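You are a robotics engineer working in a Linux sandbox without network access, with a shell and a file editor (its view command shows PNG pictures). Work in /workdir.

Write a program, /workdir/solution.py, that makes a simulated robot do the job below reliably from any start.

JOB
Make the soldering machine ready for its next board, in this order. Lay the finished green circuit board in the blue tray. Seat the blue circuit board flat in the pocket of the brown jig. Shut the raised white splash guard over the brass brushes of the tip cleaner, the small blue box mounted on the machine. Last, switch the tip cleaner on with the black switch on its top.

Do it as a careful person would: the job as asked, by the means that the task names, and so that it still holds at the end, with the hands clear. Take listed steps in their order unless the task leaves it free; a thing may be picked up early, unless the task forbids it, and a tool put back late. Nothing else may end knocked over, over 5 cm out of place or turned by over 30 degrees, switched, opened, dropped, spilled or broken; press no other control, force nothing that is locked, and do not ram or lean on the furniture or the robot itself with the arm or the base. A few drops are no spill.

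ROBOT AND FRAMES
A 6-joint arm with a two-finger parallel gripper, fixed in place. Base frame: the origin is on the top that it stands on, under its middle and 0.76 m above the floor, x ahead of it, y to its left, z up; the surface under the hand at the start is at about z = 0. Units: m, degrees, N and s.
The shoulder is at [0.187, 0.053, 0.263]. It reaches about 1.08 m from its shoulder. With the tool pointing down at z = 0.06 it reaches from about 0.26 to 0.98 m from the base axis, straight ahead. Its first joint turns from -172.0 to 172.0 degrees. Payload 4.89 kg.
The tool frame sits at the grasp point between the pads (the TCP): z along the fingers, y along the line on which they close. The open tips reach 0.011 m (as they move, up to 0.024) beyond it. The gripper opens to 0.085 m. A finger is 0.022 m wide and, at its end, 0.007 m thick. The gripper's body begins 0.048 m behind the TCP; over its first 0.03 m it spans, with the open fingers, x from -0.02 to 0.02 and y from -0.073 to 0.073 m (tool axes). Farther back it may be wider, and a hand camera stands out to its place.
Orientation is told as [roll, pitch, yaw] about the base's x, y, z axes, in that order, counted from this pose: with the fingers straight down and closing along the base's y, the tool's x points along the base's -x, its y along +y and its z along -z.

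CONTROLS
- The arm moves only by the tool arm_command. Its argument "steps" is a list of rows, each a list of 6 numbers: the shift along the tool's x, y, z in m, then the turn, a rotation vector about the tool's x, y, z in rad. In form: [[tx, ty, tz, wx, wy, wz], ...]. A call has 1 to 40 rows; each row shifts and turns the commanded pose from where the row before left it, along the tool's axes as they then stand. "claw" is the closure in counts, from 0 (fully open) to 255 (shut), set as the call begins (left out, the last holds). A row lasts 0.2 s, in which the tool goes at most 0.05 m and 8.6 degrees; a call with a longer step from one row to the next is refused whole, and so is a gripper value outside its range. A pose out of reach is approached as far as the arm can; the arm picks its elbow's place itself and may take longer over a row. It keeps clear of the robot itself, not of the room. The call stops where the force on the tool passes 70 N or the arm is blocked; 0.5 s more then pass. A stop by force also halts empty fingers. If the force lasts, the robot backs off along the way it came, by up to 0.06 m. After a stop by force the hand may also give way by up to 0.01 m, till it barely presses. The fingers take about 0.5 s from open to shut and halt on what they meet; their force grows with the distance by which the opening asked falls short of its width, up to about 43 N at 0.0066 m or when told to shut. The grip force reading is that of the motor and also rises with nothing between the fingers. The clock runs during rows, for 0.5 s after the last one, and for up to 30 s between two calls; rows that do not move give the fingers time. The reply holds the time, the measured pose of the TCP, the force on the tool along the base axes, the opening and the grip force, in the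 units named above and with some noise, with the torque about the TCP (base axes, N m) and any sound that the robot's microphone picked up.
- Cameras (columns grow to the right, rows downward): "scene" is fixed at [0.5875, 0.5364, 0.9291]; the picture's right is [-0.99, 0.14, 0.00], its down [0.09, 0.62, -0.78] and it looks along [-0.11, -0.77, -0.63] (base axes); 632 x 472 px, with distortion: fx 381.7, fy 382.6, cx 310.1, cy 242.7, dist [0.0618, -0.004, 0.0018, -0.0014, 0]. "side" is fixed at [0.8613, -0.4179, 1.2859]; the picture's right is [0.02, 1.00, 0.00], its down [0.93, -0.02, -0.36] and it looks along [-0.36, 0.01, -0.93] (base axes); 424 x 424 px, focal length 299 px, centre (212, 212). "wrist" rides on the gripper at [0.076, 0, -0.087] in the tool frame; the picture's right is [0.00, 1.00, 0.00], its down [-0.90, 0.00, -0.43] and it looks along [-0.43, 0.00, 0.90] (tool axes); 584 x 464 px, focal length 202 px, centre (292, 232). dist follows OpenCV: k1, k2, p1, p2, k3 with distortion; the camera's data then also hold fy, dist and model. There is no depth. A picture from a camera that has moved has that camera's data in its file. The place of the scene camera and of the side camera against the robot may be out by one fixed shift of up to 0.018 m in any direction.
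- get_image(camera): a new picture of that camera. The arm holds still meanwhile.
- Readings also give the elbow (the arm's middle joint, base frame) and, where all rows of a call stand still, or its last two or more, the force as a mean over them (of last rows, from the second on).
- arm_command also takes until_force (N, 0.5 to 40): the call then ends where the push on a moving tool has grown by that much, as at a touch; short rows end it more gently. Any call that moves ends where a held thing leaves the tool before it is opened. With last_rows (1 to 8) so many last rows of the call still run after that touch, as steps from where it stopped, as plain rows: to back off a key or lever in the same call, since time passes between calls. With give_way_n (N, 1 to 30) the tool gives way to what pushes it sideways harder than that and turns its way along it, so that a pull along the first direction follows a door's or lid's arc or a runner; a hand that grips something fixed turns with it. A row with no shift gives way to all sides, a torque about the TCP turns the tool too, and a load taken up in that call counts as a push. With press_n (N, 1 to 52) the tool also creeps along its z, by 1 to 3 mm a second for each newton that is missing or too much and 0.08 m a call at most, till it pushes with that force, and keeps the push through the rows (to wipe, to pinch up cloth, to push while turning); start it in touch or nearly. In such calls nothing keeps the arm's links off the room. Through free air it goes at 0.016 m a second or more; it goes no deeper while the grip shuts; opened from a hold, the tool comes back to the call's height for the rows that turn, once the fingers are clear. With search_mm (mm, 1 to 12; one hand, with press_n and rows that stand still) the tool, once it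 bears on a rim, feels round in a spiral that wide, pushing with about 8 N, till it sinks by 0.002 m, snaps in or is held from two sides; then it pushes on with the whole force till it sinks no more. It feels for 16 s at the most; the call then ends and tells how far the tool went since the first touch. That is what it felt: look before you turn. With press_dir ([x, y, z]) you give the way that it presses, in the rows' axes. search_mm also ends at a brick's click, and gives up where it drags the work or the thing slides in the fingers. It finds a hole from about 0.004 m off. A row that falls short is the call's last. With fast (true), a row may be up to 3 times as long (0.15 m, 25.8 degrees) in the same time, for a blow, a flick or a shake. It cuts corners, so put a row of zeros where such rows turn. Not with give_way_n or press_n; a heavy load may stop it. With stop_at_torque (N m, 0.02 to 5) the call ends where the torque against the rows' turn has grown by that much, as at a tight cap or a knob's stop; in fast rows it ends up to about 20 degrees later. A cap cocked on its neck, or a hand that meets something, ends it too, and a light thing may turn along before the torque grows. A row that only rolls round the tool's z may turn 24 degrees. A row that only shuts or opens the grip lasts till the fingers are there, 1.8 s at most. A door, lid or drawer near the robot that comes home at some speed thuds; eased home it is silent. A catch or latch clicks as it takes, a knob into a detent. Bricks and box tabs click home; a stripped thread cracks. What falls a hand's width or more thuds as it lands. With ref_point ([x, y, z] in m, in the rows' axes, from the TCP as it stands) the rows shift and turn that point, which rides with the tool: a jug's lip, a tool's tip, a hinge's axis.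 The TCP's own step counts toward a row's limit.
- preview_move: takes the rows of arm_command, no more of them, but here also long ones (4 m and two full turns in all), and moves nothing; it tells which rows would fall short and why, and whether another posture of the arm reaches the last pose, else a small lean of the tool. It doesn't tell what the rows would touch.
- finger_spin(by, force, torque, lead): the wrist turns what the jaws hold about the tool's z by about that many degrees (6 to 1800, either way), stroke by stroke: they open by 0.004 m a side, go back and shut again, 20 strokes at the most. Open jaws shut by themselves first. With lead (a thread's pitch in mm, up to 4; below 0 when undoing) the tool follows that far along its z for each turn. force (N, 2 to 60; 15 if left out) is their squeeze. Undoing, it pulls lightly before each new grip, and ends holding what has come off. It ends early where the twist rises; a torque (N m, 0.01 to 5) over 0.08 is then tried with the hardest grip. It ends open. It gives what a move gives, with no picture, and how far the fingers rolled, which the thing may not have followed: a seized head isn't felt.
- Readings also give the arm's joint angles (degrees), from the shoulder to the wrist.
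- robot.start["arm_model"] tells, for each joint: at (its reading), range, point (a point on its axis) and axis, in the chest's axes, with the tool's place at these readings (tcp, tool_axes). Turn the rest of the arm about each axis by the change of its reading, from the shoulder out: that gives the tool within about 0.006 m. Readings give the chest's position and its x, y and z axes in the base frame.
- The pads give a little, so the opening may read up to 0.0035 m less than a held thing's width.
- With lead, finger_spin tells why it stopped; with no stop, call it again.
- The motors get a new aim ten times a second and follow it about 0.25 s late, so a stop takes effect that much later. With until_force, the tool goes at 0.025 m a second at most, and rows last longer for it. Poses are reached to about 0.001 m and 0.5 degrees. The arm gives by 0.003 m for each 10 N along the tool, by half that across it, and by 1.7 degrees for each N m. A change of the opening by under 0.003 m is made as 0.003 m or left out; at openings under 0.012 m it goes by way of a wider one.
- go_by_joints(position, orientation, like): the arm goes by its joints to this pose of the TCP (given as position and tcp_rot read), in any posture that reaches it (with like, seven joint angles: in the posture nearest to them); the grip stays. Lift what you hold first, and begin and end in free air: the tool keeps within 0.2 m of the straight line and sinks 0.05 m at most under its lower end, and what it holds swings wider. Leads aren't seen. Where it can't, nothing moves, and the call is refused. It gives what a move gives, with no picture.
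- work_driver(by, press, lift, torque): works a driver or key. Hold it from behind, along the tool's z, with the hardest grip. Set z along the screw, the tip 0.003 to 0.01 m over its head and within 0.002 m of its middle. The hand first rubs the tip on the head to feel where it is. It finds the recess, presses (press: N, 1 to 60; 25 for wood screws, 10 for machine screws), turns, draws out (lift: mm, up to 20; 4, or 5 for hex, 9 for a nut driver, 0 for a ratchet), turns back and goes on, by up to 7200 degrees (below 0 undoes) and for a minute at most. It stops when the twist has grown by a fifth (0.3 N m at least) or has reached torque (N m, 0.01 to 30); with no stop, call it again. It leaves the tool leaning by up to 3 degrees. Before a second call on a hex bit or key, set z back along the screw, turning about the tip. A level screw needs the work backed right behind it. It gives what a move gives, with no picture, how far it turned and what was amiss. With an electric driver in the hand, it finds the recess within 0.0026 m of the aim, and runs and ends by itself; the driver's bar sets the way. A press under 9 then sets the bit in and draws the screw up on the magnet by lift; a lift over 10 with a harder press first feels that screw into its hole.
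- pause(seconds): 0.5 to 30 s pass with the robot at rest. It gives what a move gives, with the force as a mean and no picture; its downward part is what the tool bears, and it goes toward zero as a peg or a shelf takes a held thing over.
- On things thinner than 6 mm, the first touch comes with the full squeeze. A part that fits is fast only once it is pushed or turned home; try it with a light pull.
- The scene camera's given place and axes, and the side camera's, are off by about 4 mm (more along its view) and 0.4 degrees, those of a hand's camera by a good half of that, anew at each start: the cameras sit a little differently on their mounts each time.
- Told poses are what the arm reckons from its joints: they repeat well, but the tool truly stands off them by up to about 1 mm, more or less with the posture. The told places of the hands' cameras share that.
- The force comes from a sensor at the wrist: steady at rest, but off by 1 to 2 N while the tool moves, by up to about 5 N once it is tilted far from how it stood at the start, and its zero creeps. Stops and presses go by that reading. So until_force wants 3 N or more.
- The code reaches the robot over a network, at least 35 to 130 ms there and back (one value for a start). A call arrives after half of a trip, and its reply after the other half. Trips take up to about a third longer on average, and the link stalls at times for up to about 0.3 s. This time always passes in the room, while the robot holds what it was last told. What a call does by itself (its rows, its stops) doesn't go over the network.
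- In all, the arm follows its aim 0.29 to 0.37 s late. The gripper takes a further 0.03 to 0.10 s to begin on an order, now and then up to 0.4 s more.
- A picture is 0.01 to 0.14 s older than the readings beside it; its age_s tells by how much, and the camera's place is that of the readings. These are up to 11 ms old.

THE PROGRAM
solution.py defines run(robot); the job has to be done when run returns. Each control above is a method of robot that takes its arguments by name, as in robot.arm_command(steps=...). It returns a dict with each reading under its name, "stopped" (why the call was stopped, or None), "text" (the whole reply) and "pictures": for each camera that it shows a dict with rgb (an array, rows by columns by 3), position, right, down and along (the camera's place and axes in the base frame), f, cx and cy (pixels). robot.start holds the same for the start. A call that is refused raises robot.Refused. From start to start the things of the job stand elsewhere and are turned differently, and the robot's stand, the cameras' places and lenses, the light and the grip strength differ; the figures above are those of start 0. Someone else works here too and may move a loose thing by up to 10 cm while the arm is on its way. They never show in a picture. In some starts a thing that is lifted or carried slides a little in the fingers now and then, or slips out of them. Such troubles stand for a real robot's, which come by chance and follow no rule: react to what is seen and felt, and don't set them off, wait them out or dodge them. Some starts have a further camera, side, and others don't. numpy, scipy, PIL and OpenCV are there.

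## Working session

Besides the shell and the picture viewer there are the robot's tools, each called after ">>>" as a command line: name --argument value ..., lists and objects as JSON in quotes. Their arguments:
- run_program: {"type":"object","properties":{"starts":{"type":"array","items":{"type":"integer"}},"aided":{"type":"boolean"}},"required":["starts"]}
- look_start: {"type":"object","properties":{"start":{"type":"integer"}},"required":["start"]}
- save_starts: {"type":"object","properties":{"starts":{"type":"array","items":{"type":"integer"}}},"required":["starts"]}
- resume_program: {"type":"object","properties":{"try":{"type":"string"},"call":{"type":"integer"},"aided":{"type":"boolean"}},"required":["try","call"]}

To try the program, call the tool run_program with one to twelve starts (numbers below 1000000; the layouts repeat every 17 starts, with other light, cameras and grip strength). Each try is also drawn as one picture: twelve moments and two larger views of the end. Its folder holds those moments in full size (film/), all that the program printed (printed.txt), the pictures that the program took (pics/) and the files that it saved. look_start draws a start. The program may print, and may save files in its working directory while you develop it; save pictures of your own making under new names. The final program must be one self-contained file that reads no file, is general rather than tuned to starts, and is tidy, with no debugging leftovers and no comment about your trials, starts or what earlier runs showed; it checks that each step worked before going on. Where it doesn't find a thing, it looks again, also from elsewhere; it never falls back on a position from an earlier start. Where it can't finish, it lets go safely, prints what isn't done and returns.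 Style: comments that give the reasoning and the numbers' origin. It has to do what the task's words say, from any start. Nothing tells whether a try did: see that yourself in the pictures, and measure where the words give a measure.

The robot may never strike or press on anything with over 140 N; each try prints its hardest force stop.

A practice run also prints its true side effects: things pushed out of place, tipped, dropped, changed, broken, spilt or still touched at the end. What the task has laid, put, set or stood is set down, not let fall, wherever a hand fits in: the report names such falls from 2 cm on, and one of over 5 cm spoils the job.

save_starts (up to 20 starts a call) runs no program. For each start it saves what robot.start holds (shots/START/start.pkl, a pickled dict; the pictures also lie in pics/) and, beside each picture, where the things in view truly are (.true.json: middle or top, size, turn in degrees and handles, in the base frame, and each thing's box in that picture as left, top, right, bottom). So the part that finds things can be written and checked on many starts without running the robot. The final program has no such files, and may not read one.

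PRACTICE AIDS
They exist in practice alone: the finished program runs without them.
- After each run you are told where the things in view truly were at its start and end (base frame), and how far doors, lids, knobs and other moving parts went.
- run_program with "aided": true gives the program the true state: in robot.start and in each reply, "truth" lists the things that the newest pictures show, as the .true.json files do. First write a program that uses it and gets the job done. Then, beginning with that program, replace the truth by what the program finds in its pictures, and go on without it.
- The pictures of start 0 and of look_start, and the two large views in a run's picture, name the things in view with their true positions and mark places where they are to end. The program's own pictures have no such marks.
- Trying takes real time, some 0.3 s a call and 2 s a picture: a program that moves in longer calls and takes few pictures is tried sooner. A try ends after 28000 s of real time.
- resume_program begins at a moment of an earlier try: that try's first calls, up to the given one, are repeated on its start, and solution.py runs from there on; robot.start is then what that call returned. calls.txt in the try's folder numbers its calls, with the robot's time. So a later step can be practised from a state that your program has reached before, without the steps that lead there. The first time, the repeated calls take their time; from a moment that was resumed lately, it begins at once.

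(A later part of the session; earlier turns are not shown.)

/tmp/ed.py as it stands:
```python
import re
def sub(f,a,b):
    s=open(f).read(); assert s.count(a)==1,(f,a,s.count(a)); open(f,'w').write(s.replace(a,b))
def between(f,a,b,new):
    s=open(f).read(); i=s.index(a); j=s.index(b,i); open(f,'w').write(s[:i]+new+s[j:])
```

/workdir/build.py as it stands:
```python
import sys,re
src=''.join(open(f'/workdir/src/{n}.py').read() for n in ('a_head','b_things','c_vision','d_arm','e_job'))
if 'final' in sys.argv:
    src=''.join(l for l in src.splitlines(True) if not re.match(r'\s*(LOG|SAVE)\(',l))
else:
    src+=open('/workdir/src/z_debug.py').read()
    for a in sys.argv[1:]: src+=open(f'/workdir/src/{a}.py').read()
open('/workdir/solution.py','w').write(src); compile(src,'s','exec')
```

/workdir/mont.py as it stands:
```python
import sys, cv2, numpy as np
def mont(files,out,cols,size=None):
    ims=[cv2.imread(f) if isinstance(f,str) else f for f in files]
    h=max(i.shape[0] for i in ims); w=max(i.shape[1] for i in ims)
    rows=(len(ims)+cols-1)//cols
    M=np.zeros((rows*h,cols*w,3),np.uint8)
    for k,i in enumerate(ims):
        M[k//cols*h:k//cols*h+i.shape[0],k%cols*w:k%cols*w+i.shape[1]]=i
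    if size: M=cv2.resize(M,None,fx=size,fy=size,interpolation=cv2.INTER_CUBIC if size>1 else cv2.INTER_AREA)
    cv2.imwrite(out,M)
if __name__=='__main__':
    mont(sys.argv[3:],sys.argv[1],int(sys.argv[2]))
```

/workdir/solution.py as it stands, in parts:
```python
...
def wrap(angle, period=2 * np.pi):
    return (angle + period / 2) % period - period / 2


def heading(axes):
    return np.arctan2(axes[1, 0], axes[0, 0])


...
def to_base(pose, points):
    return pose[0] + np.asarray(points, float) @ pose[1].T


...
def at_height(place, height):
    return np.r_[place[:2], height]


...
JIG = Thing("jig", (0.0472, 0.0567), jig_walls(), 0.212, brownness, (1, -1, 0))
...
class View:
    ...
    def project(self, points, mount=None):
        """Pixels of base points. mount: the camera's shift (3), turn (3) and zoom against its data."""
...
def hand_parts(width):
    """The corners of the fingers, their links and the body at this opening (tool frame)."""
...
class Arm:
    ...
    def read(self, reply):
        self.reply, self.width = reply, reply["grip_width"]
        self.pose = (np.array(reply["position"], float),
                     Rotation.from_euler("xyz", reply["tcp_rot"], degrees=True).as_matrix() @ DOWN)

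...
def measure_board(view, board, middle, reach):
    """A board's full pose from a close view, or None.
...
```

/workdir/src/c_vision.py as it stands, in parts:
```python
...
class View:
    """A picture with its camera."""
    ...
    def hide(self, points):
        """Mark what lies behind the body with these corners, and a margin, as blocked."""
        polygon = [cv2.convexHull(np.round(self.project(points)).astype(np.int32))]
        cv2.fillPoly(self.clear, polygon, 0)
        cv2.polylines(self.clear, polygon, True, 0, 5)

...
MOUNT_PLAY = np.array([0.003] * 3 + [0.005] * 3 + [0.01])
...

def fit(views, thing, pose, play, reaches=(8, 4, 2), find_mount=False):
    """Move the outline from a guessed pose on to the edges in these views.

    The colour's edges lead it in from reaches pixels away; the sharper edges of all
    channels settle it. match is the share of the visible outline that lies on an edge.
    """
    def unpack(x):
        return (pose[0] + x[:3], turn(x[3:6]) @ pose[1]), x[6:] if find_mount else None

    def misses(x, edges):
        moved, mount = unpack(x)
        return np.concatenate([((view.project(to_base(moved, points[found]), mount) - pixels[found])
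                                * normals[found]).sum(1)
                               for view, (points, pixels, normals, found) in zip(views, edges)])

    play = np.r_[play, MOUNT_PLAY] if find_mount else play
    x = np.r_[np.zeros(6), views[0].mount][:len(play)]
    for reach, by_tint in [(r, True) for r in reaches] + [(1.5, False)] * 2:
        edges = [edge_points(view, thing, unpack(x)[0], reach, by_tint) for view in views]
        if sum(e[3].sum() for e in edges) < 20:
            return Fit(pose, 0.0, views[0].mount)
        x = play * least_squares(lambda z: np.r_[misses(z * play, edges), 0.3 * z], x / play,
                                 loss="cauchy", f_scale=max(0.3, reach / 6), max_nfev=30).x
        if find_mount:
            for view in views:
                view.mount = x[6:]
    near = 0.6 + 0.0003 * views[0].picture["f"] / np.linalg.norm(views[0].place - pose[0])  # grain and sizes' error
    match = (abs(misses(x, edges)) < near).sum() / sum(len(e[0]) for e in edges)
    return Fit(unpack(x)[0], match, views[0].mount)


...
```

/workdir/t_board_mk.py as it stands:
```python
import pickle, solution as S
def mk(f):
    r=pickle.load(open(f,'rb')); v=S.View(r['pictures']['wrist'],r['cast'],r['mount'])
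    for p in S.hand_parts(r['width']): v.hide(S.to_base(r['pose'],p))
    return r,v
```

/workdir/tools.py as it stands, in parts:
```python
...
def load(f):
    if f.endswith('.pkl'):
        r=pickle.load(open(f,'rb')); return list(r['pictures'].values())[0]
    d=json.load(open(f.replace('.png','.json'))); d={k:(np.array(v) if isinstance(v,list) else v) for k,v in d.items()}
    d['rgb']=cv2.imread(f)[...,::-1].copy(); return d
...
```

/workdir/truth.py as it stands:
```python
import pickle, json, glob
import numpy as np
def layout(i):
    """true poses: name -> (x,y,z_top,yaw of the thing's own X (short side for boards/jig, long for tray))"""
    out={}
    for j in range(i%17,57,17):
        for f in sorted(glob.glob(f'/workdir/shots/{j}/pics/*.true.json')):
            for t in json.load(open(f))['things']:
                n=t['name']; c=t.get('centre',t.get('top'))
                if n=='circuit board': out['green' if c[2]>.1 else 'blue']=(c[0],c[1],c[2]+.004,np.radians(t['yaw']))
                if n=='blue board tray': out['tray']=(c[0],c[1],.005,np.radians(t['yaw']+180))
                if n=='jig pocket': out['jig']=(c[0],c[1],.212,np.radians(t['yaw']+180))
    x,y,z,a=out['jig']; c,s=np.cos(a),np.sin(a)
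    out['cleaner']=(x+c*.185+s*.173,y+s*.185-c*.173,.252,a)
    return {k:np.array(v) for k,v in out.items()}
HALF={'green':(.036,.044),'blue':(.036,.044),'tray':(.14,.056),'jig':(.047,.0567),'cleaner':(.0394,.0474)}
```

>>> run_program --starts '[25,26,27,28,30,33]' --aided true

```text
start 25: the program ran to its end; ended at 477 s after 366 calls; force stops 0; side effects: none; picture: runs/018_start25/film.png
truly, at the start (base frame, m): circuit board middle [0.408, -0.466, 0.186], turned -88.0 degrees; blue board tray top [0.236, -0.235, 0.003], turned -180.0 degrees; circuit board middle [0.781, -0.109, 0.006], turned -117.0 degrees; jig pocket top [0.465, -0.612, 0.2], turned -180.0 degrees; splash guard middle [0.564, -0.829, 0.295], turned to 90.0 degrees (shut 0.0, open 105.0); tip cleaner switch middle [0.645, -0.812, 0.254], turned to -12.0 degrees (shut -12.0, open 12.0)
truly, at the end (base frame, m): circuit board middle [0.403, -0.455, 0.186], turned -76.0 degrees; blue board tray top [0.236, -0.235, 0.003], turned -180.0 degrees; circuit board middle [0.781, -0.109, 0.006], turned -117.0 degrees; jig pocket top [0.465, -0.612, 0.2], turned -180.0 degrees; splash guard middle [0.564, -0.829, 0.295], turned to 90.0 degrees (shut 0.0, open 105.0); tip cleaner switch middle [0.645, -0.812, 0.254], turned to -12.0 degrees (shut -12.0, open 12.0); sliding table middle [0.4, -0.553, 0.169], slid to 0.0 (shut 0.0, open 0.38); board jig middle [0.465, -0.612, 0.196], turned -180.0 degrees; soldering iron middle [0.629, -0.574, 0.145], turned 180.0 degrees; right brass roller brush middle [0.574, -0.784, 0.233], turned to 0.0 degrees (shut 0.0, open 360.0); left brass roller brush middle [0.598, -0.784, 0.233], turned to 0.0 degrees (shut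 0.0, open 360.0); dross tray middle [0.579, -0.784, 0.202], turned -180.0 degrees; red emergency stop middle [0.148, -0.381, 0.062], slid to 0.0 (shut 0.0, open 0.006); soldering station switch middle [0.763, -0.389, 0.204], turned to -12.0 degrees (shut -12.0, open 12.0)
truly, parts that move: splash guard turns from 0 (shut) to 105 (open) degrees: 90 at the start, 90 to 90 on the way, 90 at the end; tip cleaner switch turns from -12 (shut) to 12 (open) degrees: -12 at the start, -12 to -12 on the way, -12 at the end; sliding table slides from 0 (shut) to 380 (open) mm: 0 at the start, 0 to 0 on the way, 0 at the end; right brass roller brush turns from 0 (shut) to 360 (open) degrees: 0 at the start, 0 to 0 on the way, 0 at the end; left brass roller brush turns from 0 (shut) to 360 (open) degrees: 0 at the start, 0 to 0 on the way, 0 at the end; soldering station switch turns from -12 (shut) to 12 (open) degrees: -12 at the start, -12 to -12 on the way, -12 at the end; red emergency stop slides from 0 (shut) to 6 (open) mm: 0 at the start, 0 to 0 on the way, 0 at the end; green cycle button slides from 0 (shut) to 3 (open) mm: -0 at the start, -0 to -0 on the way, -0 at the end
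Done: measure the machine.
Stopped: the green board is not in the tray. Not done: lay the green board in the blue tray; seat the blue board in the jig; shut the splash guard; switch the tip cleaner on; take the hand away.

start 26: the program ran to its end; ended at 74 s after 54 calls; force stops 0; side effects: board was dropped, not set down; circuit board was let fall 19 cm into its place; picture: runs/018_start26/film.png
truly, at the start (base frame, m): circuit board middle [0.534, -0.199, 0.186], turned 120.0 degrees; blue board tray top [0.344, 0.011, 0.003], turned -135.0 degrees; circuit board middle [0.306, 0.391, 0.006], turned 33.0 degrees; jig pocket top [0.691, -0.175, 0.2], turned -135.0 degrees; splash guard middle [0.914, -0.258, 0.295], turned to 90.0 degrees (shut 0.0, open 105.0); tip cleaner switch middle [0.96, -0.188, 0.254], turned to -12.0 degrees (shut -12.0, open 12.0)
truly, at the end (base frame, m): circuit board middle [0.317, -0.044, 0.009], turned 49.0 degrees; blue board tray top [0.344, 0.012, 0.003], turned -135.0 degrees; circuit board middle [0.306, 0.391, 0.006], turned 33.0 degrees; jig pocket top [0.691, -0.175, 0.2], turned -135.0 degrees; splash guard middle [0.914, -0.258, 0.295], turned to 90.0 degrees (shut 0.0, open 105.0); tip cleaner switch middle [0.96, -0.188, 0.254], turned to -12.0 degrees (shut -12.0, open 12.0); blue in button middle [0.482, -0.076, 0.084], slid to -0.0 (shut 0.0, open 0.003); green cycle button middle [0.464, -0.094, 0.084], slid to -0.0 (shut 0.0, open 0.003); sliding table middle [0.604, -0.179, 0.169], slid to 0.0 (shut 0.0, open 0.38); soldering station switch middle [0.744, 0.194, 0.204], turned to -12.0 degrees (shut -12.0, open 12.0); board jig middle [0.691, -0.175, 0.196], turned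 -135.0 degrees; pen middle [0.474, 0.12, 0.005], turned -53.0 degrees; blue board tray middle [0.344, 0.012, 0.006], turned -135.0 degrees; soldering iron middle [0.78, -0.032, 0.145], turned -135.0 degrees
truly, parts that move: splash guard turns from 0 (shut) to 105 (open) degrees: 90 at the start, 90 to 90 on the way, 90 at the end; tip cleaner switch turns from -12 (shut) to 12 (open) degrees: -12 at the start, -12 to -12 on the way, -12 at the end; right brass roller brush turns from 0 (shut) to 360 (open) degrees: 0 at the start, 0 to 0 on the way, 0 at the end; sliding table slides from 0 (shut) to 380 (open) mm: 0 at the start, 0 to 0 on the way, 0 at the end; left brass roller brush turns from 0 (shut) to 360 (open) degrees: 0 at the start, 0 to 0 on the way, 0 at the end; red emergency stop slides from 0 (shut) to 6 (open) mm: 0 at the start, 0 to 0 on the way, 0 at the end; green cycle button slides from 0 (shut) to 3 (open) mm: -0 at the start, -0 to -0 on the way, -0 at the end; blue in button slides from 0 (shut) to 3 (open) mm: -0 at the start, -0 to -0 on the way, -0 at the end
Done: measure the machine.
Stopped: the place is out of reach. Not done: lay the green board in the blue tray; seat the blue board in the jig; shut the splash guard; switch the tip cleaner on; take the hand away.

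start 27: the program ran to its end; ended at 165 s after 107 calls; force stops 1, the hardest at 91 N; side effects: board was dropped, not set down; circuit board was let fall 23 cm into its place; picture: runs/018_start27/film.png
truly, at the start (base frame, m): circuit board middle [0.616, -0.054, 0.186], turned -54.0 degrees; blue board tray top [0.325, 0.1, 0.003], turned -135.0 degrees; circuit board middle [0.439, 0.506, 0.006], turned -67.0 degrees; jig pocket top [0.761, -0.104, 0.2], turned -135.0 degrees; splash guard middle [0.985, -0.188, 0.295], turned to 90.0 degrees (shut 0.0, open 105.0); tip cleaner switch middle [1.031, -0.118, 0.254], turned to -12.0 degrees (shut -12.0, open 12.0)
truly, at the end (base frame, m): circuit board middle [0.494, 0.074, 0.005], turned 136.0 degrees; blue board tray top [0.325, 0.1, 0.003], turned -135.0 degrees; circuit board middle [0.439, 0.506, 0.006], turned -67.0 degrees; jig pocket top [0.761, -0.104, 0.2], turned -135.0 degrees; splash guard middle [0.985, -0.188, 0.295], turned to 90.0 degrees (shut 0.0, open 105.0); tip cleaner switch middle [1.031, -0.118, 0.254], turned to -12.0 degrees (shut -12.0, open 12.0); sliding table middle [0.675, -0.108, 0.169], slid to 0.0 (shut 0.0, open 0.38); board jig middle [0.761, -0.104, 0.196], turned -135.0 degrees; red emergency stop middle [0.374, -0.165, 0.062], slid to 0.0 (shut 0.0, open 0.006); pen middle [0.544, 0.191, 0.005], turned -53.0 degrees; blue board tray middle [0.325, 0.1, 0.006], turned -135.0 degrees; soldering station switch middle [0.814, 0.265, 0.204], turned to -12.0 degrees (shut -12.0, open 12.0)
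truly, parts that move: splash guard turns from 0 (shut) to 105 (open) degrees: 90 at the start, 90 to 90 on the way, 90 at the end; tip cleaner switch turns from -12 (shut) to 12 (open) degrees: -12 at the start, -12 to -12 on the way, -12 at the end; sliding table slides from 0 (shut) to 380 (open) mm: 0 at the start, 0 to 0 on the way, 0 at the end; right brass roller brush turns from 0 (shut) to 360 (open) degrees: 0 at the start, 0 to 0 on the way, 0 at the end; left brass roller brush turns from 0 (shut) to 360 (open) degrees: 0 at the start, 0 to 0 on the way, 0 at the end; red emergency stop slides from 0 (shut) to 6 (open) mm: 0 at the start, 0 to 0 on the way, 0 at the end; green cycle button slides from 0 (shut) to 3 (open) mm: -0 at the start, -0 to -0 on the way, -0 at the end; blue in button slides from 0 (shut) to 3 (open) mm: -0 at the start, -0 to -0 on the way, -0 at the end
Done: measure the machine.
Stopped: the hand met something on its way. Not done: lay the green board in the blue tray; seat the blue board in the jig; shut the splash guard; switch the tip cleaner on; take the hand away.

start 28: the program ran to its end; ended at 85 s after 60 calls; force stops 0; side effects: board was dropped, not set down; circuit board was let fall 21 cm into its place; picture: runs/018_start28/film.png
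truly, at the start (base frame, m): circuit board middle [0.388, -0.454, 0.186], turned 139.0 degrees; blue board tray top [0.22, -0.235, 0.003], turned 180.0 degrees; circuit board middle [0.488, -0.102, 0.006], turned 7.0 degrees; jig pocket top [0.414, -0.612, 0.2], turned 180.0 degrees; splash guard middle [0.514, -0.829, 0.295], turned to 90.0 degrees (shut 0.0, open 105.0); tip cleaner switch middle [0.595, -0.812, 0.254], turned to -12.0 degrees (shut -12.0, open 12.0)
truly, at the end (base frame, m): circuit board middle [0.329, -0.325, 0.013], turned -147.0 degrees; blue board tray top [0.22, -0.235, 0.003], turned 180.0 degrees; circuit board middle [0.488, -0.102, 0.006], turned 7.0 degrees; jig pocket top [0.414, -0.612, 0.2], turned 180.0 degrees; splash guard middle [0.514, -0.829, 0.295], turned to 90.0 degrees (shut 0.0, open 105.0); tip cleaner switch middle [0.595, -0.812, 0.254], turned to -12.0 degrees (shut -12.0, open 12.0); sliding table middle [0.35, -0.554, 0.169], slid to 0.0 (shut 0.0, open 0.38); board jig middle [0.414, -0.612, 0.196], turned 180.0 degrees; soldering station switch middle [0.713, -0.389, 0.204], turned to -12.0 degrees (shut -12.0, open 12.0); pen middle [0.47, -0.25, 0.005], turned -98.0 degrees; table power switch middle [0.127, -0.395, 0.056], turned to 12.0 degrees (shut -12.0, open 12.0); soldering iron middle [0.579, -0.574, 0.145], turned 180.0 degrees
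truly, parts that move: splash guard turns from 0 (shut) to 105 (open) degrees: 90 at the start, 90 to 90 on the way, 90 at the end; tip cleaner switch turns from -12 (shut) to 12 (open) degrees: -12 at the start, -12 to -12 on the way, -12 at the end; right brass roller brush turns from 0 (shut) to 360 (open) degrees: 0 at the start, 0 to 0 on the way, 0 at the end; sliding table slides from 0 (shut) to 380 (open) mm: 0 at the start, 0 to 0 on the way, 0 at the end; left brass roller brush turns from 0 (shut) to 360 (open) degrees: 0 at the start, 0 to 0 on the way, 0 at the end; soldering station switch turns from -12 (shut) to 12 (open) degrees: -12 at the start, -12 to -12 on the way, -12 at the end; blue in button slides from 0 (shut) to 3 (open) mm: -0 at the start, -0 to -0 on the way, -0 at the end; green cycle button slides from 0 (shut) to 3 (open) mm: -0 at the start, -0 to -0 on the way, -0 at the end
Done: measure the machine.
Stopped: the board lies where the hand cannot get at it. Not done: lay the green board in the blue tray; seat the blue board in the jig; shut the splash guard; switch the tip cleaner on; take the hand away.

start 30: the program ran to its end; ended at 319 s after 209 calls; force stops 0; side effects: none; picture: runs/018_start30/film.png
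truly, at the start (base frame, m): circuit board middle [0.694, -0.194, 0.186], turned -44.0 degrees; blue board tray top [0.346, 0.078, 0.003], turned -135.0 degrees; circuit board middle [0.606, 0.534, 0.006], turned 177.0 degrees; jig pocket top [0.761, -0.104, 0.2], turned -135.0 degrees; splash guard middle [0.985, -0.187, 0.295], turned to 90.0 degrees (shut 0.0, open 105.0); tip cleaner switch middle [1.031, -0.118, 0.254], turned to -12.0 degrees (shut -12.0, open 12.0)
truly, at the end (base frame, m): circuit board middle [0.408, 0.14, 0.009], turned -45.0 degrees; blue board tray top [0.346, 0.078, 0.003], turned -135.0 degrees; circuit board middle [0.762, -0.104, 0.206], turned 45.0 degrees; jig pocket top [0.761, -0.104, 0.2], turned -135.0 degrees; splash guard middle [0.985, -0.187, 0.295], turned to 90.0 degrees (shut 0.0, open 105.0); tip cleaner switch middle [1.031, -0.118, 0.254], turned to -12.0 degrees (shut -12.0, open 12.0); board jig middle [0.761, -0.104, 0.196], turned -135.0 degrees; sliding table middle [0.675, -0.108, 0.169], slid to 0.0 (shut 0.0, open 0.38); right brass roller brush middle [0.96, -0.149, 0.233], turned to 0.0 degrees (shut 0.0, open 360.0); left brass roller brush middle [0.977, -0.132, 0.233], turned to 0.0 degrees (shut 0.0, open 360.0); soldering iron middle [0.851, 0.039, 0.145], turned -135.0 degrees; dross tray middle [0.963, -0.145, 0.202], turned -135.0 degrees; soldering station switch middle [0.814, 0.265, 0.204], turned to -12.0 degrees (shut -12.0, open 12.0); soldering station middle [0.94, 0.209, 0.169], turned -135.0 degrees
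truly, parts that move: splash guard turns from 0 (shut) to 105 (open) degrees: 90 at the start, 90 to 90 on the way, 90 at the end; tip cleaner switch turns from -12 (shut) to 12 (open) degrees: -12 at the start, -12 to -12 on the way, -12 at the end; sliding table slides from 0 (shut) to 380 (open) mm: 0 at the start, 0 to 0 on the way, 0 at the end; right brass roller brush turns from 0 (shut) to 360 (open) degrees: 0 at the start, 0 to 0 on the way, 0 at the end; left brass roller brush turns from 0 (shut) to 360 (open) degrees: 0 at the start, 0 to 0 on the way, 0 at the end; soldering station switch turns from -12 (shut) to 12 (open) degrees: -12 at the start, -12 to -12 on the way, -12 at the end; red emergency stop slides from 0 (shut) to 6 (open) mm: 0 at the start, 0 to 0 on the way, 0 at the end; green cycle button slides from 0 (shut) to 3 (open) mm: -0 at the start, -0 to -0 on the way, -0 at the end
Done: measure the machine.
Done: lay the green board in the blue tray.
Done: seat the blue board in the jig.
Done: shut the splash guard.
Done: switch the tip cleaner on.
Done: take the hand away.

start 33: the program ran to its end; ended at 386 s after 243 calls; force stops 0; side effects: none; picture: runs/018_start33/film.png
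truly, at the start (base frame, m): circuit board middle [0.382, -0.495, 0.186], turned -85.0 degrees; blue board tray top [0.3, -0.157, 0.003], turned -180.0 degrees; circuit board middle [0.837, -0.023, 0.006], turned -73.0 degrees; jig pocket top [0.465, -0.612, 0.2], turned -180.0 degrees; splash guard middle [0.564, -0.829, 0.295], turned to 90.0 degrees (shut 0.0, open 105.0); sliding table middle [0.4, -0.553, 0.169], slid to 0.0 (shut 0.0, open 0.38); board jig middle [0.465, -0.612, 0.196], turned -180.0 degrees
truly, at the end (base frame, m): circuit board middle [0.388, -0.157, 0.009], turned 90.0 degrees; blue board tray top [0.3, -0.157, 0.003], turned 180.0 degrees; circuit board middle [0.464, -0.613, 0.206], turned 180.0 degrees; jig pocket top [0.465, -0.612, 0.2], turned 180.0 degrees; splash guard middle [0.564, -0.829, 0.295], turned to 90.0 degrees (shut 0.0, open 105.0); board jig middle [0.465, -0.612, 0.196], turned 180.0 degrees; sliding table middle [0.4, -0.553, 0.169], slid to 0.0 (shut 0.0, open 0.38); right brass roller brush middle [0.574, -0.784, 0.233], turned to 0.0 degrees (shut 0.0, open 360.0); left brass roller brush middle [0.598, -0.784, 0.233], turned to 0.0 degrees (shut 0.0, open 360.0); soldering iron middle [0.629, -0.574, 0.145], turned 180.0 degrees; dross tray middle [0.579, -0.784, 0.202], turned -180.0 degrees; blue in button middle [0.387, -0.394, 0.084], slid to -0.0 (shut 0.0, open 0.003); soldering station switch middle [0.763, -0.389, 0.204], turned to -12.0 degrees (shut -12.0, open 12.0); soldering station middle [0.812, -0.517, 0.169], turned 180.0 degrees
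truly, parts that move: splash guard turns from 0 (shut) to 105 (open) degrees: 90 at the start, 90 to 90 on the way, 90 at the end; sliding table slides from 0 (shut) to 380 (open) mm: 0 at the start, 0 to 0 on the way, 0 at the end; right brass roller brush turns from 0 (shut) to 360 (open) degrees: 0 at the start, 0 to 0 on the way, 0 at the end; left brass roller brush turns from 0 (shut) to 360 (open) degrees: 0 at the start, 0 to 0 on the way, 0 at the end; soldering station switch turns from -12 (shut) to 12 (open) degrees: -12 at the start, -12 to -12 on the way, -12 at the end; blue in button slides from 0 (shut) to 3 (open) mm: -0 at the start, -0 to -0 on the way, -0 at the end; tip cleaner switch turns from -12 (shut) to 12 (open) degrees: -12 at the start, -12 to -12 on the way, -12 at the end; red emergency stop slides from 0 (shut) to 6 (open) mm: 0 at the start, 0 to 0 on the way, 0 at the end
Done: measure the machine.
Done: lay the green board in the blue tray.
Done: seat the blue board in the jig.
Done: shut the splash guard.
Done: switch the tip cleaner on.
Done: take the hand away.
```

```bash
cd /workdir && for s in 25 26 27 28; do echo "== $s"; awk '/DROP/{f=1} f' runs/018_start$s/log.txt | grep -vE '  board (12|24|36|48)' | cut -c1-150 | sed 's/  */ /g' | { [ $s = 25 ] && head -42 || { [ $s = 27 ] && grep -vE '^ move.*\[0\.[0-9], |grip' | tail -42 || head -24; }; }; done; grep -h DROP runs/018_start3[03]/log.txt
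```

```text
== 25
== 26
DROP g [-0.041 0.25 0.033]
SLIPPED [-0.033 0.282 0.033]
 move [0.4659 0.0011 0.2746] [0.0, 0.1, 40.2] err [-0. -0.1 -0.2] [-0.1 -0.1 -0. ] [-0.2, 0.2, -0.6] 0.0787 [] 63.7
 grip 0 0.0851 0.1 []
 move [0.466 0.0458 0.4207] [-0.1, 0.0, 89.9] err [ 0.1 -0.2 0.2] [0.1 0. 0.3] [-0.4, -0.3, -0.4] 0.0851 [] 70.3
 pic 19 wrist t=71.4
 spot green board 0.39 [ 0.373 -0.041 0.19 ]
 spot green board 0.89 [ 0.316 -0.044 0.01 ]
 fit [ 0.314 -0.0421 0.0089] 48.5 0.86
 grip 8 0.0824 0.2 []
 move [0.466 0.0458 0.4207] [-0.1, 0.0, 90.4] err [ 0.1 -0.1 0.1] [ 0.1 -0. -0.4] [-0.4, -0.2, -0.7] 0.0824 [] 74.2
== 27
 move [0.5158 0.0835 0.2748] [-0.2, 0.0, 40.1] err [-0.1 0.4 -0.3] [ 0.1 -0. 0.1] [-0.3, -0.4, -0.3] 0.0789 [] 61.4
 pic 19 wrist t=69.0
 spot green board 0.36 [0.528 0.042 0.19 ]
 spot green board 0.77 [0.507 0.051 0.01 ]
 fit [ 0.5056 0.0467 -0.0361] 133.4 0.76
 pic 20 wrist t=74.1
 board 0 0.61 0.55 [ 0.5058 0.0504 -0.0131] None
 pic 21 wrist t=78.8
 board 0 0.6 0.76 [ 0.4882 0.0507 -0.1693] None
 pic 22 wrist t=84.0
 board 0 0.59 0.72 [ 0.4703 0.0415 -0.1818] None
 pic 23 wrist t=88.9
 board 0 0.58 0.66 [ 0.52 0.0776 -0.1108] None
 pic 24 wrist t=92.5
 board 0 0.58 0.61 [ 0.4845 0.0499 -0.1718] None
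 pic 25 wrist t=97.0
 board 0 0.61 0.62 [ 0.4726 0.0419 -0.1723] None
 pic 26 wrist t=101.9
 board 0 0.58 0.69 [ 0.4905 0.0552 -0.1755] None
 pic 27 wrist t=106.7
 board 0 0.62 0.7 [ 0.5138 0.0605 -0.074 ] None
 move [0.5129 0.1162 0.3701] [-0.1, 0.1, 98.6] err [-0.5 -0.1 0. ] [0.1 0.1 0.2] [-0.2, 0.0, -0.3] 0.0824 [] 109.6
 pic 28 wrist t=112.8
 spot green board 0.26 [0.518 0.023 0.19 ]
 spot green board 0.76 [0.506 0.05 0.01 ]
 fit [ 0.5062 0.0505 -0.0129] 132.6 0.62
 pic 29 wrist t=116.4
 board 0 0.71 0.7 [ 0.5081 0.0505 -0.004 ] None
 move [0.5008 0.0558 0.0588] [-0.2, 0.3, -44.2] err [-1.2 -0.1 -0. ] [ 0.2 0.3 -0.1] [-0.4, 0.0, 0.6] 0.0389 [] 126.5
 move [0.5017 0.0556 0.0257] [-0.1, 0.2, -44.2] err [-0.3 -0.3 3.1] [ 0.1 0.2 -0.1] stopped in row 4: the force on the tool changed by as much a [
 pic 30 wrist t=141.2
 spot green board 0.25 [0.509 0.057 0.19 ]
 spot green board 0.76 [0.494 0.075 0.01 ]
 fit [ 0.4933 0.0747 -0.0083] 136.9 0.59
 pic 31 wrist t=145.9
 board 0 0.73 0.68 [ 0.4945 0.0734 -0.0051] None
 pic 32 wrist t=150.6
 board 0 0.66 0.79 [ 0.4821 0.0564 -0.1625] None
 move [0.488 0.0122 0.3198] [-0.1, -0.1, -82.2] err [-0. 0.4 -0.2] [ 0.1 -0.1 -0.2] [-0.3, -0.2, -0.2] 0.0853 [] 153.3
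 pic 33 wrist t=154.4
 board 0 0.63 0.84 [ 0.4791 0.0557 -0.1645] None
 move [0.4815 0.056 0.0246] [-0.2, 0.2, -44.3] err [ 2.4 0.3 122. ] [0.2 0.2 0.2] stopped in row 18: the force on the tool passed its limit at [
== 28
DROP g [-0.064 0.29 0.033]
SLIPPED [-0.069 0.301 0.033]
 move [ 0.3428 -0.3121 0.2753] [0.1, -0.2, -47.9] err [0.1 0. 0.3] [-0. -0.1 0.1] [-0.7, 0.4, 0.1] 0.0788 [] 63.5
 grip 0 0.0852 0.1 []
 move [ 0.3757 -0.282 0.4205] [0.0, -0.1, 42.4] err [-0.4 -0.1 0. ] [-0. -0.1 -0.2] [-0.4, 0.0, 0.0] 0.0852 [] 71.3
 pic 19 wrist t=72.5
 spot green board 0.41 [ 0.316 -0.339 0.19 ]
 spot green board 0.84 [ 0.331 -0.327 0.03 ]
 fit [ 0.3288 -0.3258 0.0144] 33.4 0.77
 grip 8 0.0824 0.1 []
 move [ 0.3632 -0.2976 0.32 ] [0.1, 0.1, 39.4] err [-0.3 -0.4 0. ] [-0.1 0.1 0.1] [0.1, 0.3, 0.9] 0.0824 [] 75.8
 pic 20 wrist t=76.9
 board 0 0.84 0.71 [ 0.3283 -0.3251 0.0174] None
 move [ 0.3745 -0.3141 0.3201] [0.0, 0.1, 39.4] err [-0.2 0.2 0.1] [ 0. 0.1 -0.2] [-0.6, -0.1, 0.3] 0.0824 [] 80.6
 pic 21 wrist t=81.8
 board 0 0.81 0.75 [ 0.3286 -0.3257 0.0177] None
 move [ 0.3743 -0.314 0.4196] [-0.1, 0.1, 39.4] err [-0.3 0.2 -0.4] [ 0.1 0. -0.1] [-0.4, -0.3, 0.3] 0.0824 [] 85.4
DROP g [-0.041  0.218  0.033]
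DROP g [-0.041  0.223  0.033]
DROP b [ 0.27   0.509 -0.162]
DROP b [ 0.124  0.436 -0.162]
DROP b [ 0.125  0.462 -0.162]
DROP g [0.004 0.241 0.033]
DROP b [ 0.241  0.49  -0.162]
DROP b [ 0.227  0.481 -0.162]
DROP b [ 0.174  0.461 -0.162]
```

```bash
cd /workdir && sed -n '/spot green/,$p' runs/018_start25/log.txt | grep -vE '  board (12|24|36|48)' | cut -c1-170 | sed 's/  */ /g' | head -28; python -c "
import cv2,numpy as np
from tools import load
a=[load(f'runs/018_start{s}/p{n:03d}.pkl')['rgb'][...,::-1] for s,n in ((25,19),(26,19),(27,29),(28,20))]
a[2]=cv2.resize(a[2][116:348,146:438],None,fx=2,fy=2,interpolation=cv2.INTER_CUBIC)
cv2.imwrite('v/a.png',np.vstack([np.hstack(a[:2]),np.hstack(a[2:])]))"
```

```text
 spot green board 0.86 [ 0.406 -0.46 0.19 ]
 fit [ 0.406 -0.4618 0.1867] 105.9 0.93
 grip 8 0.0853 0.0 []
 move [ 0.4057 -0.4614 0.2562] [0.1, 0.1, 15.9] err [-0.3 0.4 -0.8] [-0.1 0.1 0. ] [0.0, 0.0, 0.7] 0.0853 [] 45.3
 pic 17 wrist t=46.3
 board 0 0.83 0.99 [ 0.4081 -0.4574 0.1888] (array([ 0.4077, -0.4577, 0.1905]), array([ 0.18, -0.39, 105.91]))
 move [ 0.4077 -0.4578 0.2602] [0.1, 0.1, 15.9] err [-0. -0.1 -0.5] [-0.1 0.1 -0.1] [-0.2, 0.1, 0.3] 0.0853 [] 47.3
 move [ 0.408 -0.458 0.2123] [0.1, 0.1, 15.9] err [ 0.3 -0.3 -0.4] [-0.1 0.1 -0.1] [0.0, 0.0, 1.0] 0.0853 [] 50.0
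 pic 18 wrist t=51.0
 board 0 0.8 0.93 [ 0.4086 -0.4576 0.1896] (array([ 0.4084, -0.4579, 0.1905]), array([ 0.28, -0.36, 105.93]))
 move [ 0.408 -0.4583 0.2013] [-0.8, -0.1, 15.9] err [ 0.3 -0.6 5.6] [ 0.8 -0.1 -0. ] stopped in row 9: the force on the tool changed by as much a [0.0, -0.8, 2.7] 0
 move [ 0.4073 -0.4575 0.2303] [-0.3, 0.0, 15.9] err [-0.5 0.4 -1. ] [-0.5 0.1 -0. ] [0.3, 0.1, -0.1] 0.0823 [] 54.9
 move [ 0.3938 -0.4621 0.2607] [0.2, -0.4, 15.9] err [-0.2 -0.2 0. ] [-0.2 -0.4 -0. ] [0.0, -0.2, 0.0] 0.0823 [] 55.8
 move [ 0.3938 -0.4622 0.2125] [0.3, 0.1, 15.9] err [-0.2 -0.3 -0.2] [-0.3 0.1 -0. ] [0.2, -0.1, 1.2] 0.0823 [] 58.5
 pic 19 wrist t=59.5
 board 0 0.8 0.98 [ 0.407 -0.4543 0.1896] (array([ 0.4066, -0.4545, 0.1906]), array([ 0.3 , -0.26, 106. ]))
 move [ 0.3935 -0.462 0.1956] [0.2, 0.1, 15.9] err [-0.5 -0.1 -0.1] [-0.2 0.1 -0. ] [0.1, -0.4, 1.7] 0.0823 [] 62.1
 grip 75 0.0612 1.4 []
 grip 8 0.0823 0.0 []
 move [ 0.3937 -0.462 0.2251] [0.1, 0.1, 15.9] err [-0.1 -0. -0.5] [ 0. 0.1 -0. ] [-0.2, 0.2, 0.0] 0.0823 [] 67.0
 move [ 0.392 -0.4589 0.2609] [0.1, 0.1, 15.9] err [-0.2 -0.4 0.2] [-0.1 0.1 0. ] [-0.2, 0.1, 0.0] 0.0823 [] 67.9
 move [ 0.392 -0.4587 0.2126] [-0.2, 0.0, 15.9] err [-0.2 -0.2 -0.1] [0.2 0. 0. ] [0.1, -0.4, 1.0] 0.0823 [] 70.5
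 pic 20 wrist t=71.6
 board 0 0.83 1.0 [ 0.4011 -0.4452 0.1897] (array([ 0.4007, -0.4455, 0.1907]), array([ 0.37, -0.22, 118.41]))
 move [ 0.4009 -0.4453 0.2609] [0.1, -0.1, -151.5] err [0.1 0.2 0.1] [-0.1 -0.1 -0.2] [-0.3, -0.2, 0.5] 0.0823 [] 78.4
 pic 21 wrist t=79.5
 board 0 0.81 0.96 [ 0.4111 -0.4602 0.1884] (array([ 0.4114, -0.4594, 0.1904]), array([ -0.28, 0.35, 118.51]))
 move [ 0.3983 -0.467 0.2604] [0.2, -0.1, -151.5] err [ 0.1 -0.5 -0.2] [-0.2 -0.1 -0.1] [0.0, 0.1, 0.6] 0.0823 [] 81.5
```

View /workdir/v/a.png

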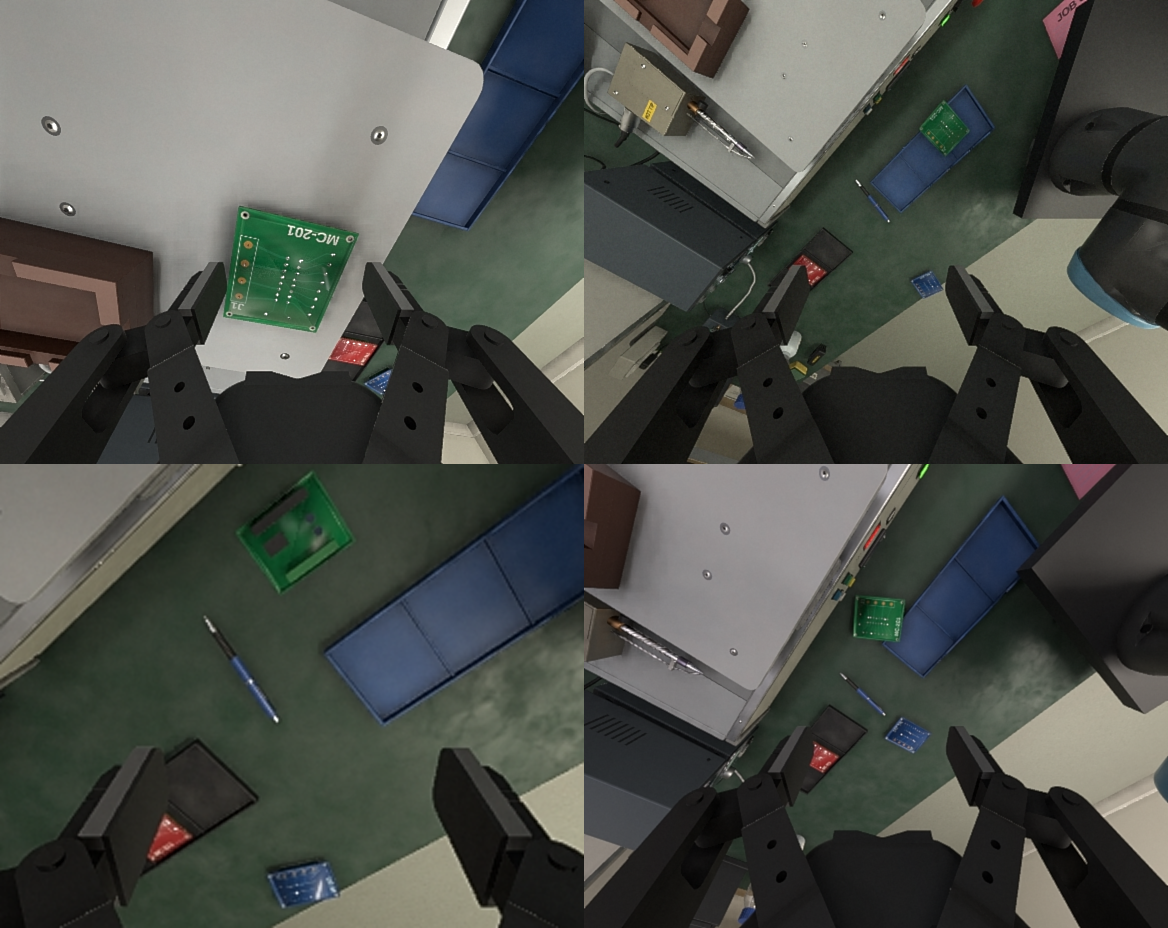

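```bash
cd /workdir && sed -n '1,/survey/p' runs/018_start25/log.txt | cut -c1-150 | sed 's/  */ /g' | grep -v pic; grep -h survey runs/01[4-8]_start*/log.txt | sed 's/  */ /g' | cut -d']' -f2- | sort -k2 -n | awk '{printf "%s | ", $0; if (NR%2==0) print ""}'; cat > t_sv.py <<'EOF'
import pickle,numpy as np,cv2,sys
import solution as S
from t_board_mk import mk
S.LOG=lambda *a:None
d=sys.argv[1]
r9=pickle.load(open(d+'/p012.pkl','rb')); ims=[]
for n in (5,6,7,8):
    r,v=mk(f'{d}/p{n:03d}.pkl'); im=r['pictures']['wrist']['rgb'][...,::-1]
    c=v.project(r9['jig'][0][None])[0].astype(int); x0,y0=c[0]-110,c[1]-110
    im=cv2.resize(im[y0:y0+220,x0:x0+220],None,fx=2,fy=2,interpolation=cv2.INTER_CUBIC)
    for jig,m,col in ((r9['jig'],r9['mount'],(0,255,0)),(r['jig'],r['mount'],(0,0,255))):
        for f in S.JIG.faces: cv2.polylines(im,[((v.project(S.to_base(jig,f),m)-(x0,y0)+.5)*2).astype(np.int32)],True,col,1)
    ims.append(im)
cv2.imwrite('v/a.png',np.hstack(ims))
EOF
python t_sv.py runs/018_start25
```

```text
 move [ 0.4875 -0.581 0.4391] [-0.1, 0.0, 32.8] err [ 0.4 0.2 -0.9] [ 0.1 -0. -0.1] [-0.4, 0.3, 0.3] 0.0853 [] 5.3
 spot jig 0.88 [ 0.465 -0.61 0.212]
 fit [ 0.4638 -0.6103 0.2167] -0.2 0.98
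 move [ 0.4779 -0.5837 0.3711] [-0.1, -0.1, 60.7] err [-0.6 0.4 -0.9] [ 0.1 -0.1 -0.1] [0.2, -0.2, 0.8] 0.0853 [] 9.0
 move [ 0.4913 -0.6217 0.2927] [0.2, 0.1, -22.8] err [-0.2 0.2 0.7] [-0.2 0.1 0.1] [-0.4, 0.4, 0.6] 0.0853 [] 14.2
 move [ 0.4555 -0.6394 0.2928] [-0.1, 0.1, -105.7] err [ 0. -0.3 0.8] [ 0.1 0.1 -0.4] [0.6, 0.2, 0.4] 0.0853 [] 19.3
 move [ 0.4347 -0.6057 0.2926] [0.1, 0.1, 170.3] err [ 0.5 -0.3 0.6] [-0.1 0.1 0.3] [0.5, -0.4, 0.4] 0.0853 [] 24.5
 survey [ 0.4664 -0.6103 0.212 ] 13.88 0.95 [ -13.2 1.9 2. -1. 109. -220. 11.1]
 44.98 0.92 [ 0.7 -2.5 -2.4 4.3 6.3 0.7 4.9] |  45.03 0.93 [-2. -2.4 -3.5 -2.6 5.3 0.6 10.8] | 
 45.07 0.93 [ 1.5 0.4 4.6 -0.8 4.8 -0.1 -2.8] |  -0.07 0.94 [ 0.5 -0.7 3.3 1.3 -5.6 0. 9.1] | 
 -0.19 0.94 [-0.4 -2.4 -0.4 2. 0. 0.8 3.1] |  -0.27 0.94 [-1.2 1.2 0.7 5.7 2.3 2.6 1. ] | 
 -0.47 0.94 [ 0.2 -1.2 -1.9 6.2 -1.1 9.1 1.7] |  44.82 0.94 [-1.4 -1.7 -0.6 1.8 3.7 1.8 9.1] | 
 44.82 0.94 [-2.2 -1.5 3.4 -1.2 0.1 1.9 4.2] |  44.95 0.94 [-1.4 -1.8 -0.8 1.1 4.1 -0.4 9.7] | 
 45.15 0.94 [-3.5 0.9 -1.7 2.3 -2.6 0.1 0.9] |  -0.06 0.95 [-0.9 -0. -3.4 -2. -0.8 -2.8 0.8] | 
 -0.08 0.95 [ 0.1 0.6 -1.5 -0.1 2.5 0.1 8.6] |  -0.16 0.95 [-1.3 0.1 1.8 -4.2 7.3 1.6 6. ] | 
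 -0.19 0.95 [ 0.5 -0.1 2.8 0.3 2. 2. 8.1] |  -0.23 0.95 [-0. -0.1 1. 4.5 -0.4 3.2 3.9] | 
 -0.26 0.95 [-1.9 -0.5 5.3 1.7 1.6 4.5 3.4] |  0.23 0.95 [-1.1 -0.7 -0.9 -2.6 -7.1 -1.8 4.7] | 
 13.88 0.95 [ -13.2 1.9 2. -1. 109. -220. 11.1] |  44.88 0.95 [-1. -1.1 4.7 -1.7 -2.9 0.2 -1.7] | 
 44.92 0.95 [-1.1 2.2 3.9 3.1 -0.1 -0.4 -1.4] |  45.08 0.95 [ 0.1 -1.1 -0.5 3. -2.2 -1.3 5.2] | 
 -0.09 0.96 [ 0.1 -1.2 -2.3 6.2 1.1 2.6 3.5] |  134.87 0.96 [-1.4 0.6 -1.1 1.4 1. 2.1 -0. ] | 
 44.93 0.96 [-0.4 1. -1.4 5.3 -1.5 -0.7 4.5] |  45.02 0.96 [-0.4 1.1 -1.8 5.6 -1.2 -1.9 7.1] | 
 45.04 0.96 [1.7 3.1 3.6 0.5 6. 1.5 5. ] |  0.2 0.97 [ 1.1 2.2 5.6 4.3 -2.5 -0.7 4.1] | 
 44.81 0.97 [-1.1 0.6 -0.8 1.8 -3.5 -0.4 -7.6] |  44.84 0.97 [-2.7 2.5 -0.4 0.6 -0.4 -0.8 6.1] | 
 45.01 0.97 [ 1.6 -0.1 4.1 -3.3 4. 0.4 -1.3] |  45.04 0.97 [ 1.2 0.2 3. -0.8 1.1 1.1 -7.9] | 
 134.98 0.98 [ 1.3 0.8 4.3 0.6 0.3 -1.2 -3.8] |  135.17 0.98 [ 0. 0.4 5.2 8. 1.1 -1.2 -0.9] | 
```

View /workdir/v/a.png

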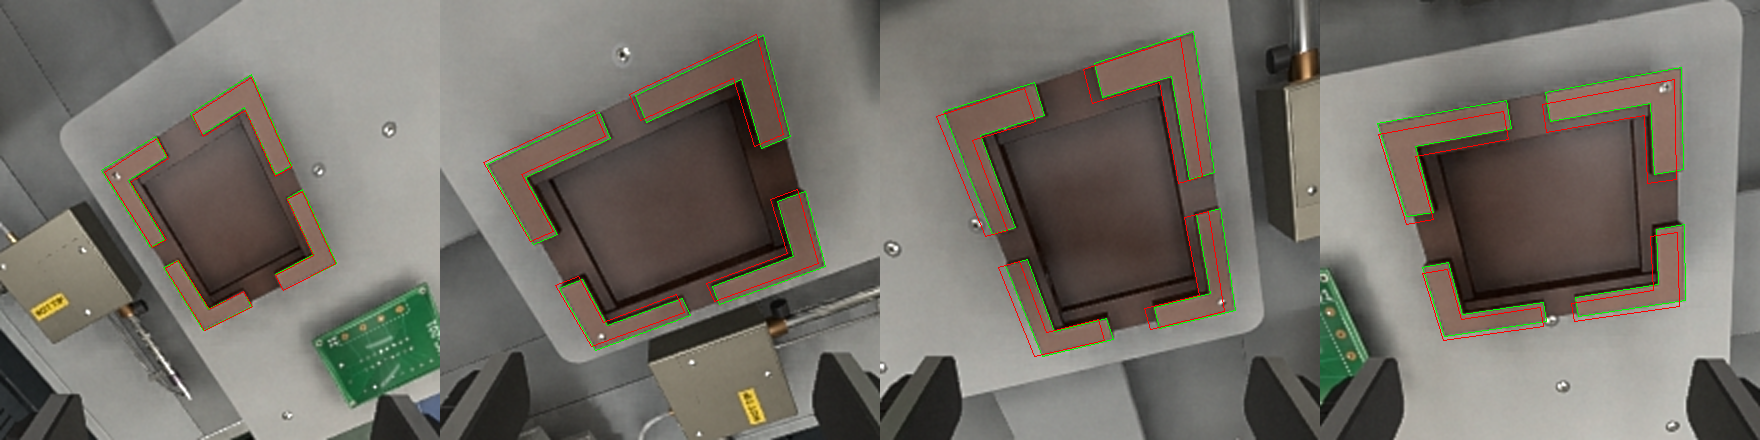

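```bash
cd /workdir && cat > /tmp/e5.py <<'EOF'
import sys; sys.path.insert(0,'/tmp')
from ed import *
import os; os.chdir('/workdir/src')
f='c_vision.py'
sub(f,'''        x = play * least_squares(lambda z: np.r_[misses(z * play, edges), 0.3 * z], x / play,
                                 loss="cauchy", f_scale=max(0.3, reach / 6), max_nfev=30).x
''','''        x = play * least_squares(lambda z: np.r_[softened(misses(z * play, edges), max(0.3, reach / 6)), 0.3 * z],
                                 x / play, max_nfev=30).x
''')
sub(f,'''def fit(views''','''def softened(misses, scale):
    """Misses shrunk by Cauchy's rule, so that a stray edge pulls little."""
    return np.sign(misses) * scale * np.sqrt(np.log1p((misses / scale) ** 2))


def fit(views''')
EOF
python /tmp/e5.py; python build.py; cat > t_sv2.py <<'EOF'
import pickle,numpy as np,glob,re,sys
import solution as S
from truth import layout
S.LOG=lambda *a:None
def mk(f,m):
    r=pickle.load(open(f,'rb')); v=S.View(r['pictures']['wrist'],r['cast'],m)
    for p in S.hand_parts(r['width']): v.hide(S.to_base(r['pose'],p))
    return r,v
M0=S.MOUNT_PLAY.copy()
for k in map(float,sys.argv[1:]):
    S.MOUNT_PLAY=M0*k; E=[]
    for d in sorted(glob.glob('runs/01[5-8]_start*')):
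        L=open(d+'/log.txt').read().split('\n')
        i=[i for i,l in enumerate(L) if l.startswith('  survey')][0]
        ns=[int(l.split()[1]) for l in L[:i] if l.startswith('  pic')][-4:]
        rv=[mk(f'{d}/p{n:03d}.pkl',None) for n in ns]
        F=S.fit([v for r,v in rv],S.JIG,rv[0][0]['jig'],S.LEVEL_AT_HEIGHT,find_mount=True)
        yaw=S.wrap(S.heading(F.pose[1]),np.pi/4)/S.DEG
        # the two looks at the green board
        j=[i for i,l in enumerate(L) if l.startswith('  board') and L[i-1].startswith('  pic')][:2]; P=[]
        for i in j:
            r,v=mk(f'{d}/p{int(L[i-1].split()[1]):03d}.pkl',F.mount)
            p=S.measure_board(v,S.GREEN,S.at_height(r['pose'][0],.1905),.04); P.append(p[0] if p else np.full(3,np.nan))
        E.append([yaw,F.match,(P[0][2]-.1905)*1e3,(P[1][2]-.1905)*1e3,np.linalg.norm((P[0]-P[1])[:2])*1e3,*(F.mount/M0)])
    E=np.array(E); print(k,'rms',np.sqrt(np.nanmean(E**2,0)).round(2),'\n   med',np.nanmedian(abs(E),0).round(2),'\n   max',np.nanmax(abs(E),0).round(2),'min match',E[:,1].min().round(2))
EOF
(python t_sv2.py 1 0.3 & python t_sv2.py 0.1 0.03; wait)
```

```text
1.0 rms [ 0.15  0.96  5.69  1.35 11.84  0.43  0.46  0.95  0.68  0.57  0.4   0.57] 
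   med [0.12 0.95 0.32 0.3  0.33 0.4  0.34 0.6  0.4  0.42 0.35 0.44] 
   max [ 0.33  0.98 30.83  5.59 53.8   0.88  1.04  1.83  1.57  1.27  0.86  1.2 ] min match 0.93
0.3 rms [ 0.14  0.95  5.7   1.32 11.85  0.41  0.45  0.86  0.53  0.45  0.22  0.4 ] 
   med [0.1  0.95 0.29 0.39 0.31 0.36 0.26 0.54 0.35 0.32 0.15 0.3 ] 
   max [ 0.3   0.98 30.87  5.48 53.85  0.86  1.01  1.76  1.27  1.04  0.53  0.86] min match 0.93
0.1 rms [ 0.13  0.95  5.72  1.46 16.8   0.41  0.43  0.76  0.22  0.2   0.08  0.37] 
   med [0.1  0.95 0.22 0.41 0.3  0.3  0.22 0.47 0.15 0.11 0.05 0.28] 
   max [ 0.28  0.98 31.    5.17 66.21  0.84  0.94  1.59  0.52  0.5   0.18  0.71] min match 0.93
0.03 rms [ 0.14  0.86  1.81  2.47 13.33  0.34  0.36  0.37  0.12  0.11  0.02  0.2 ] 
   med [0.1  0.94 0.53 0.68 0.28 0.22 0.17 0.28 0.07 0.07 0.02 0.15] 
   max [ 0.25  0.98  4.84  9.79 54.11  0.8   0.79  0.67  0.27  0.26  0.06  0.37] min match 0.3
```

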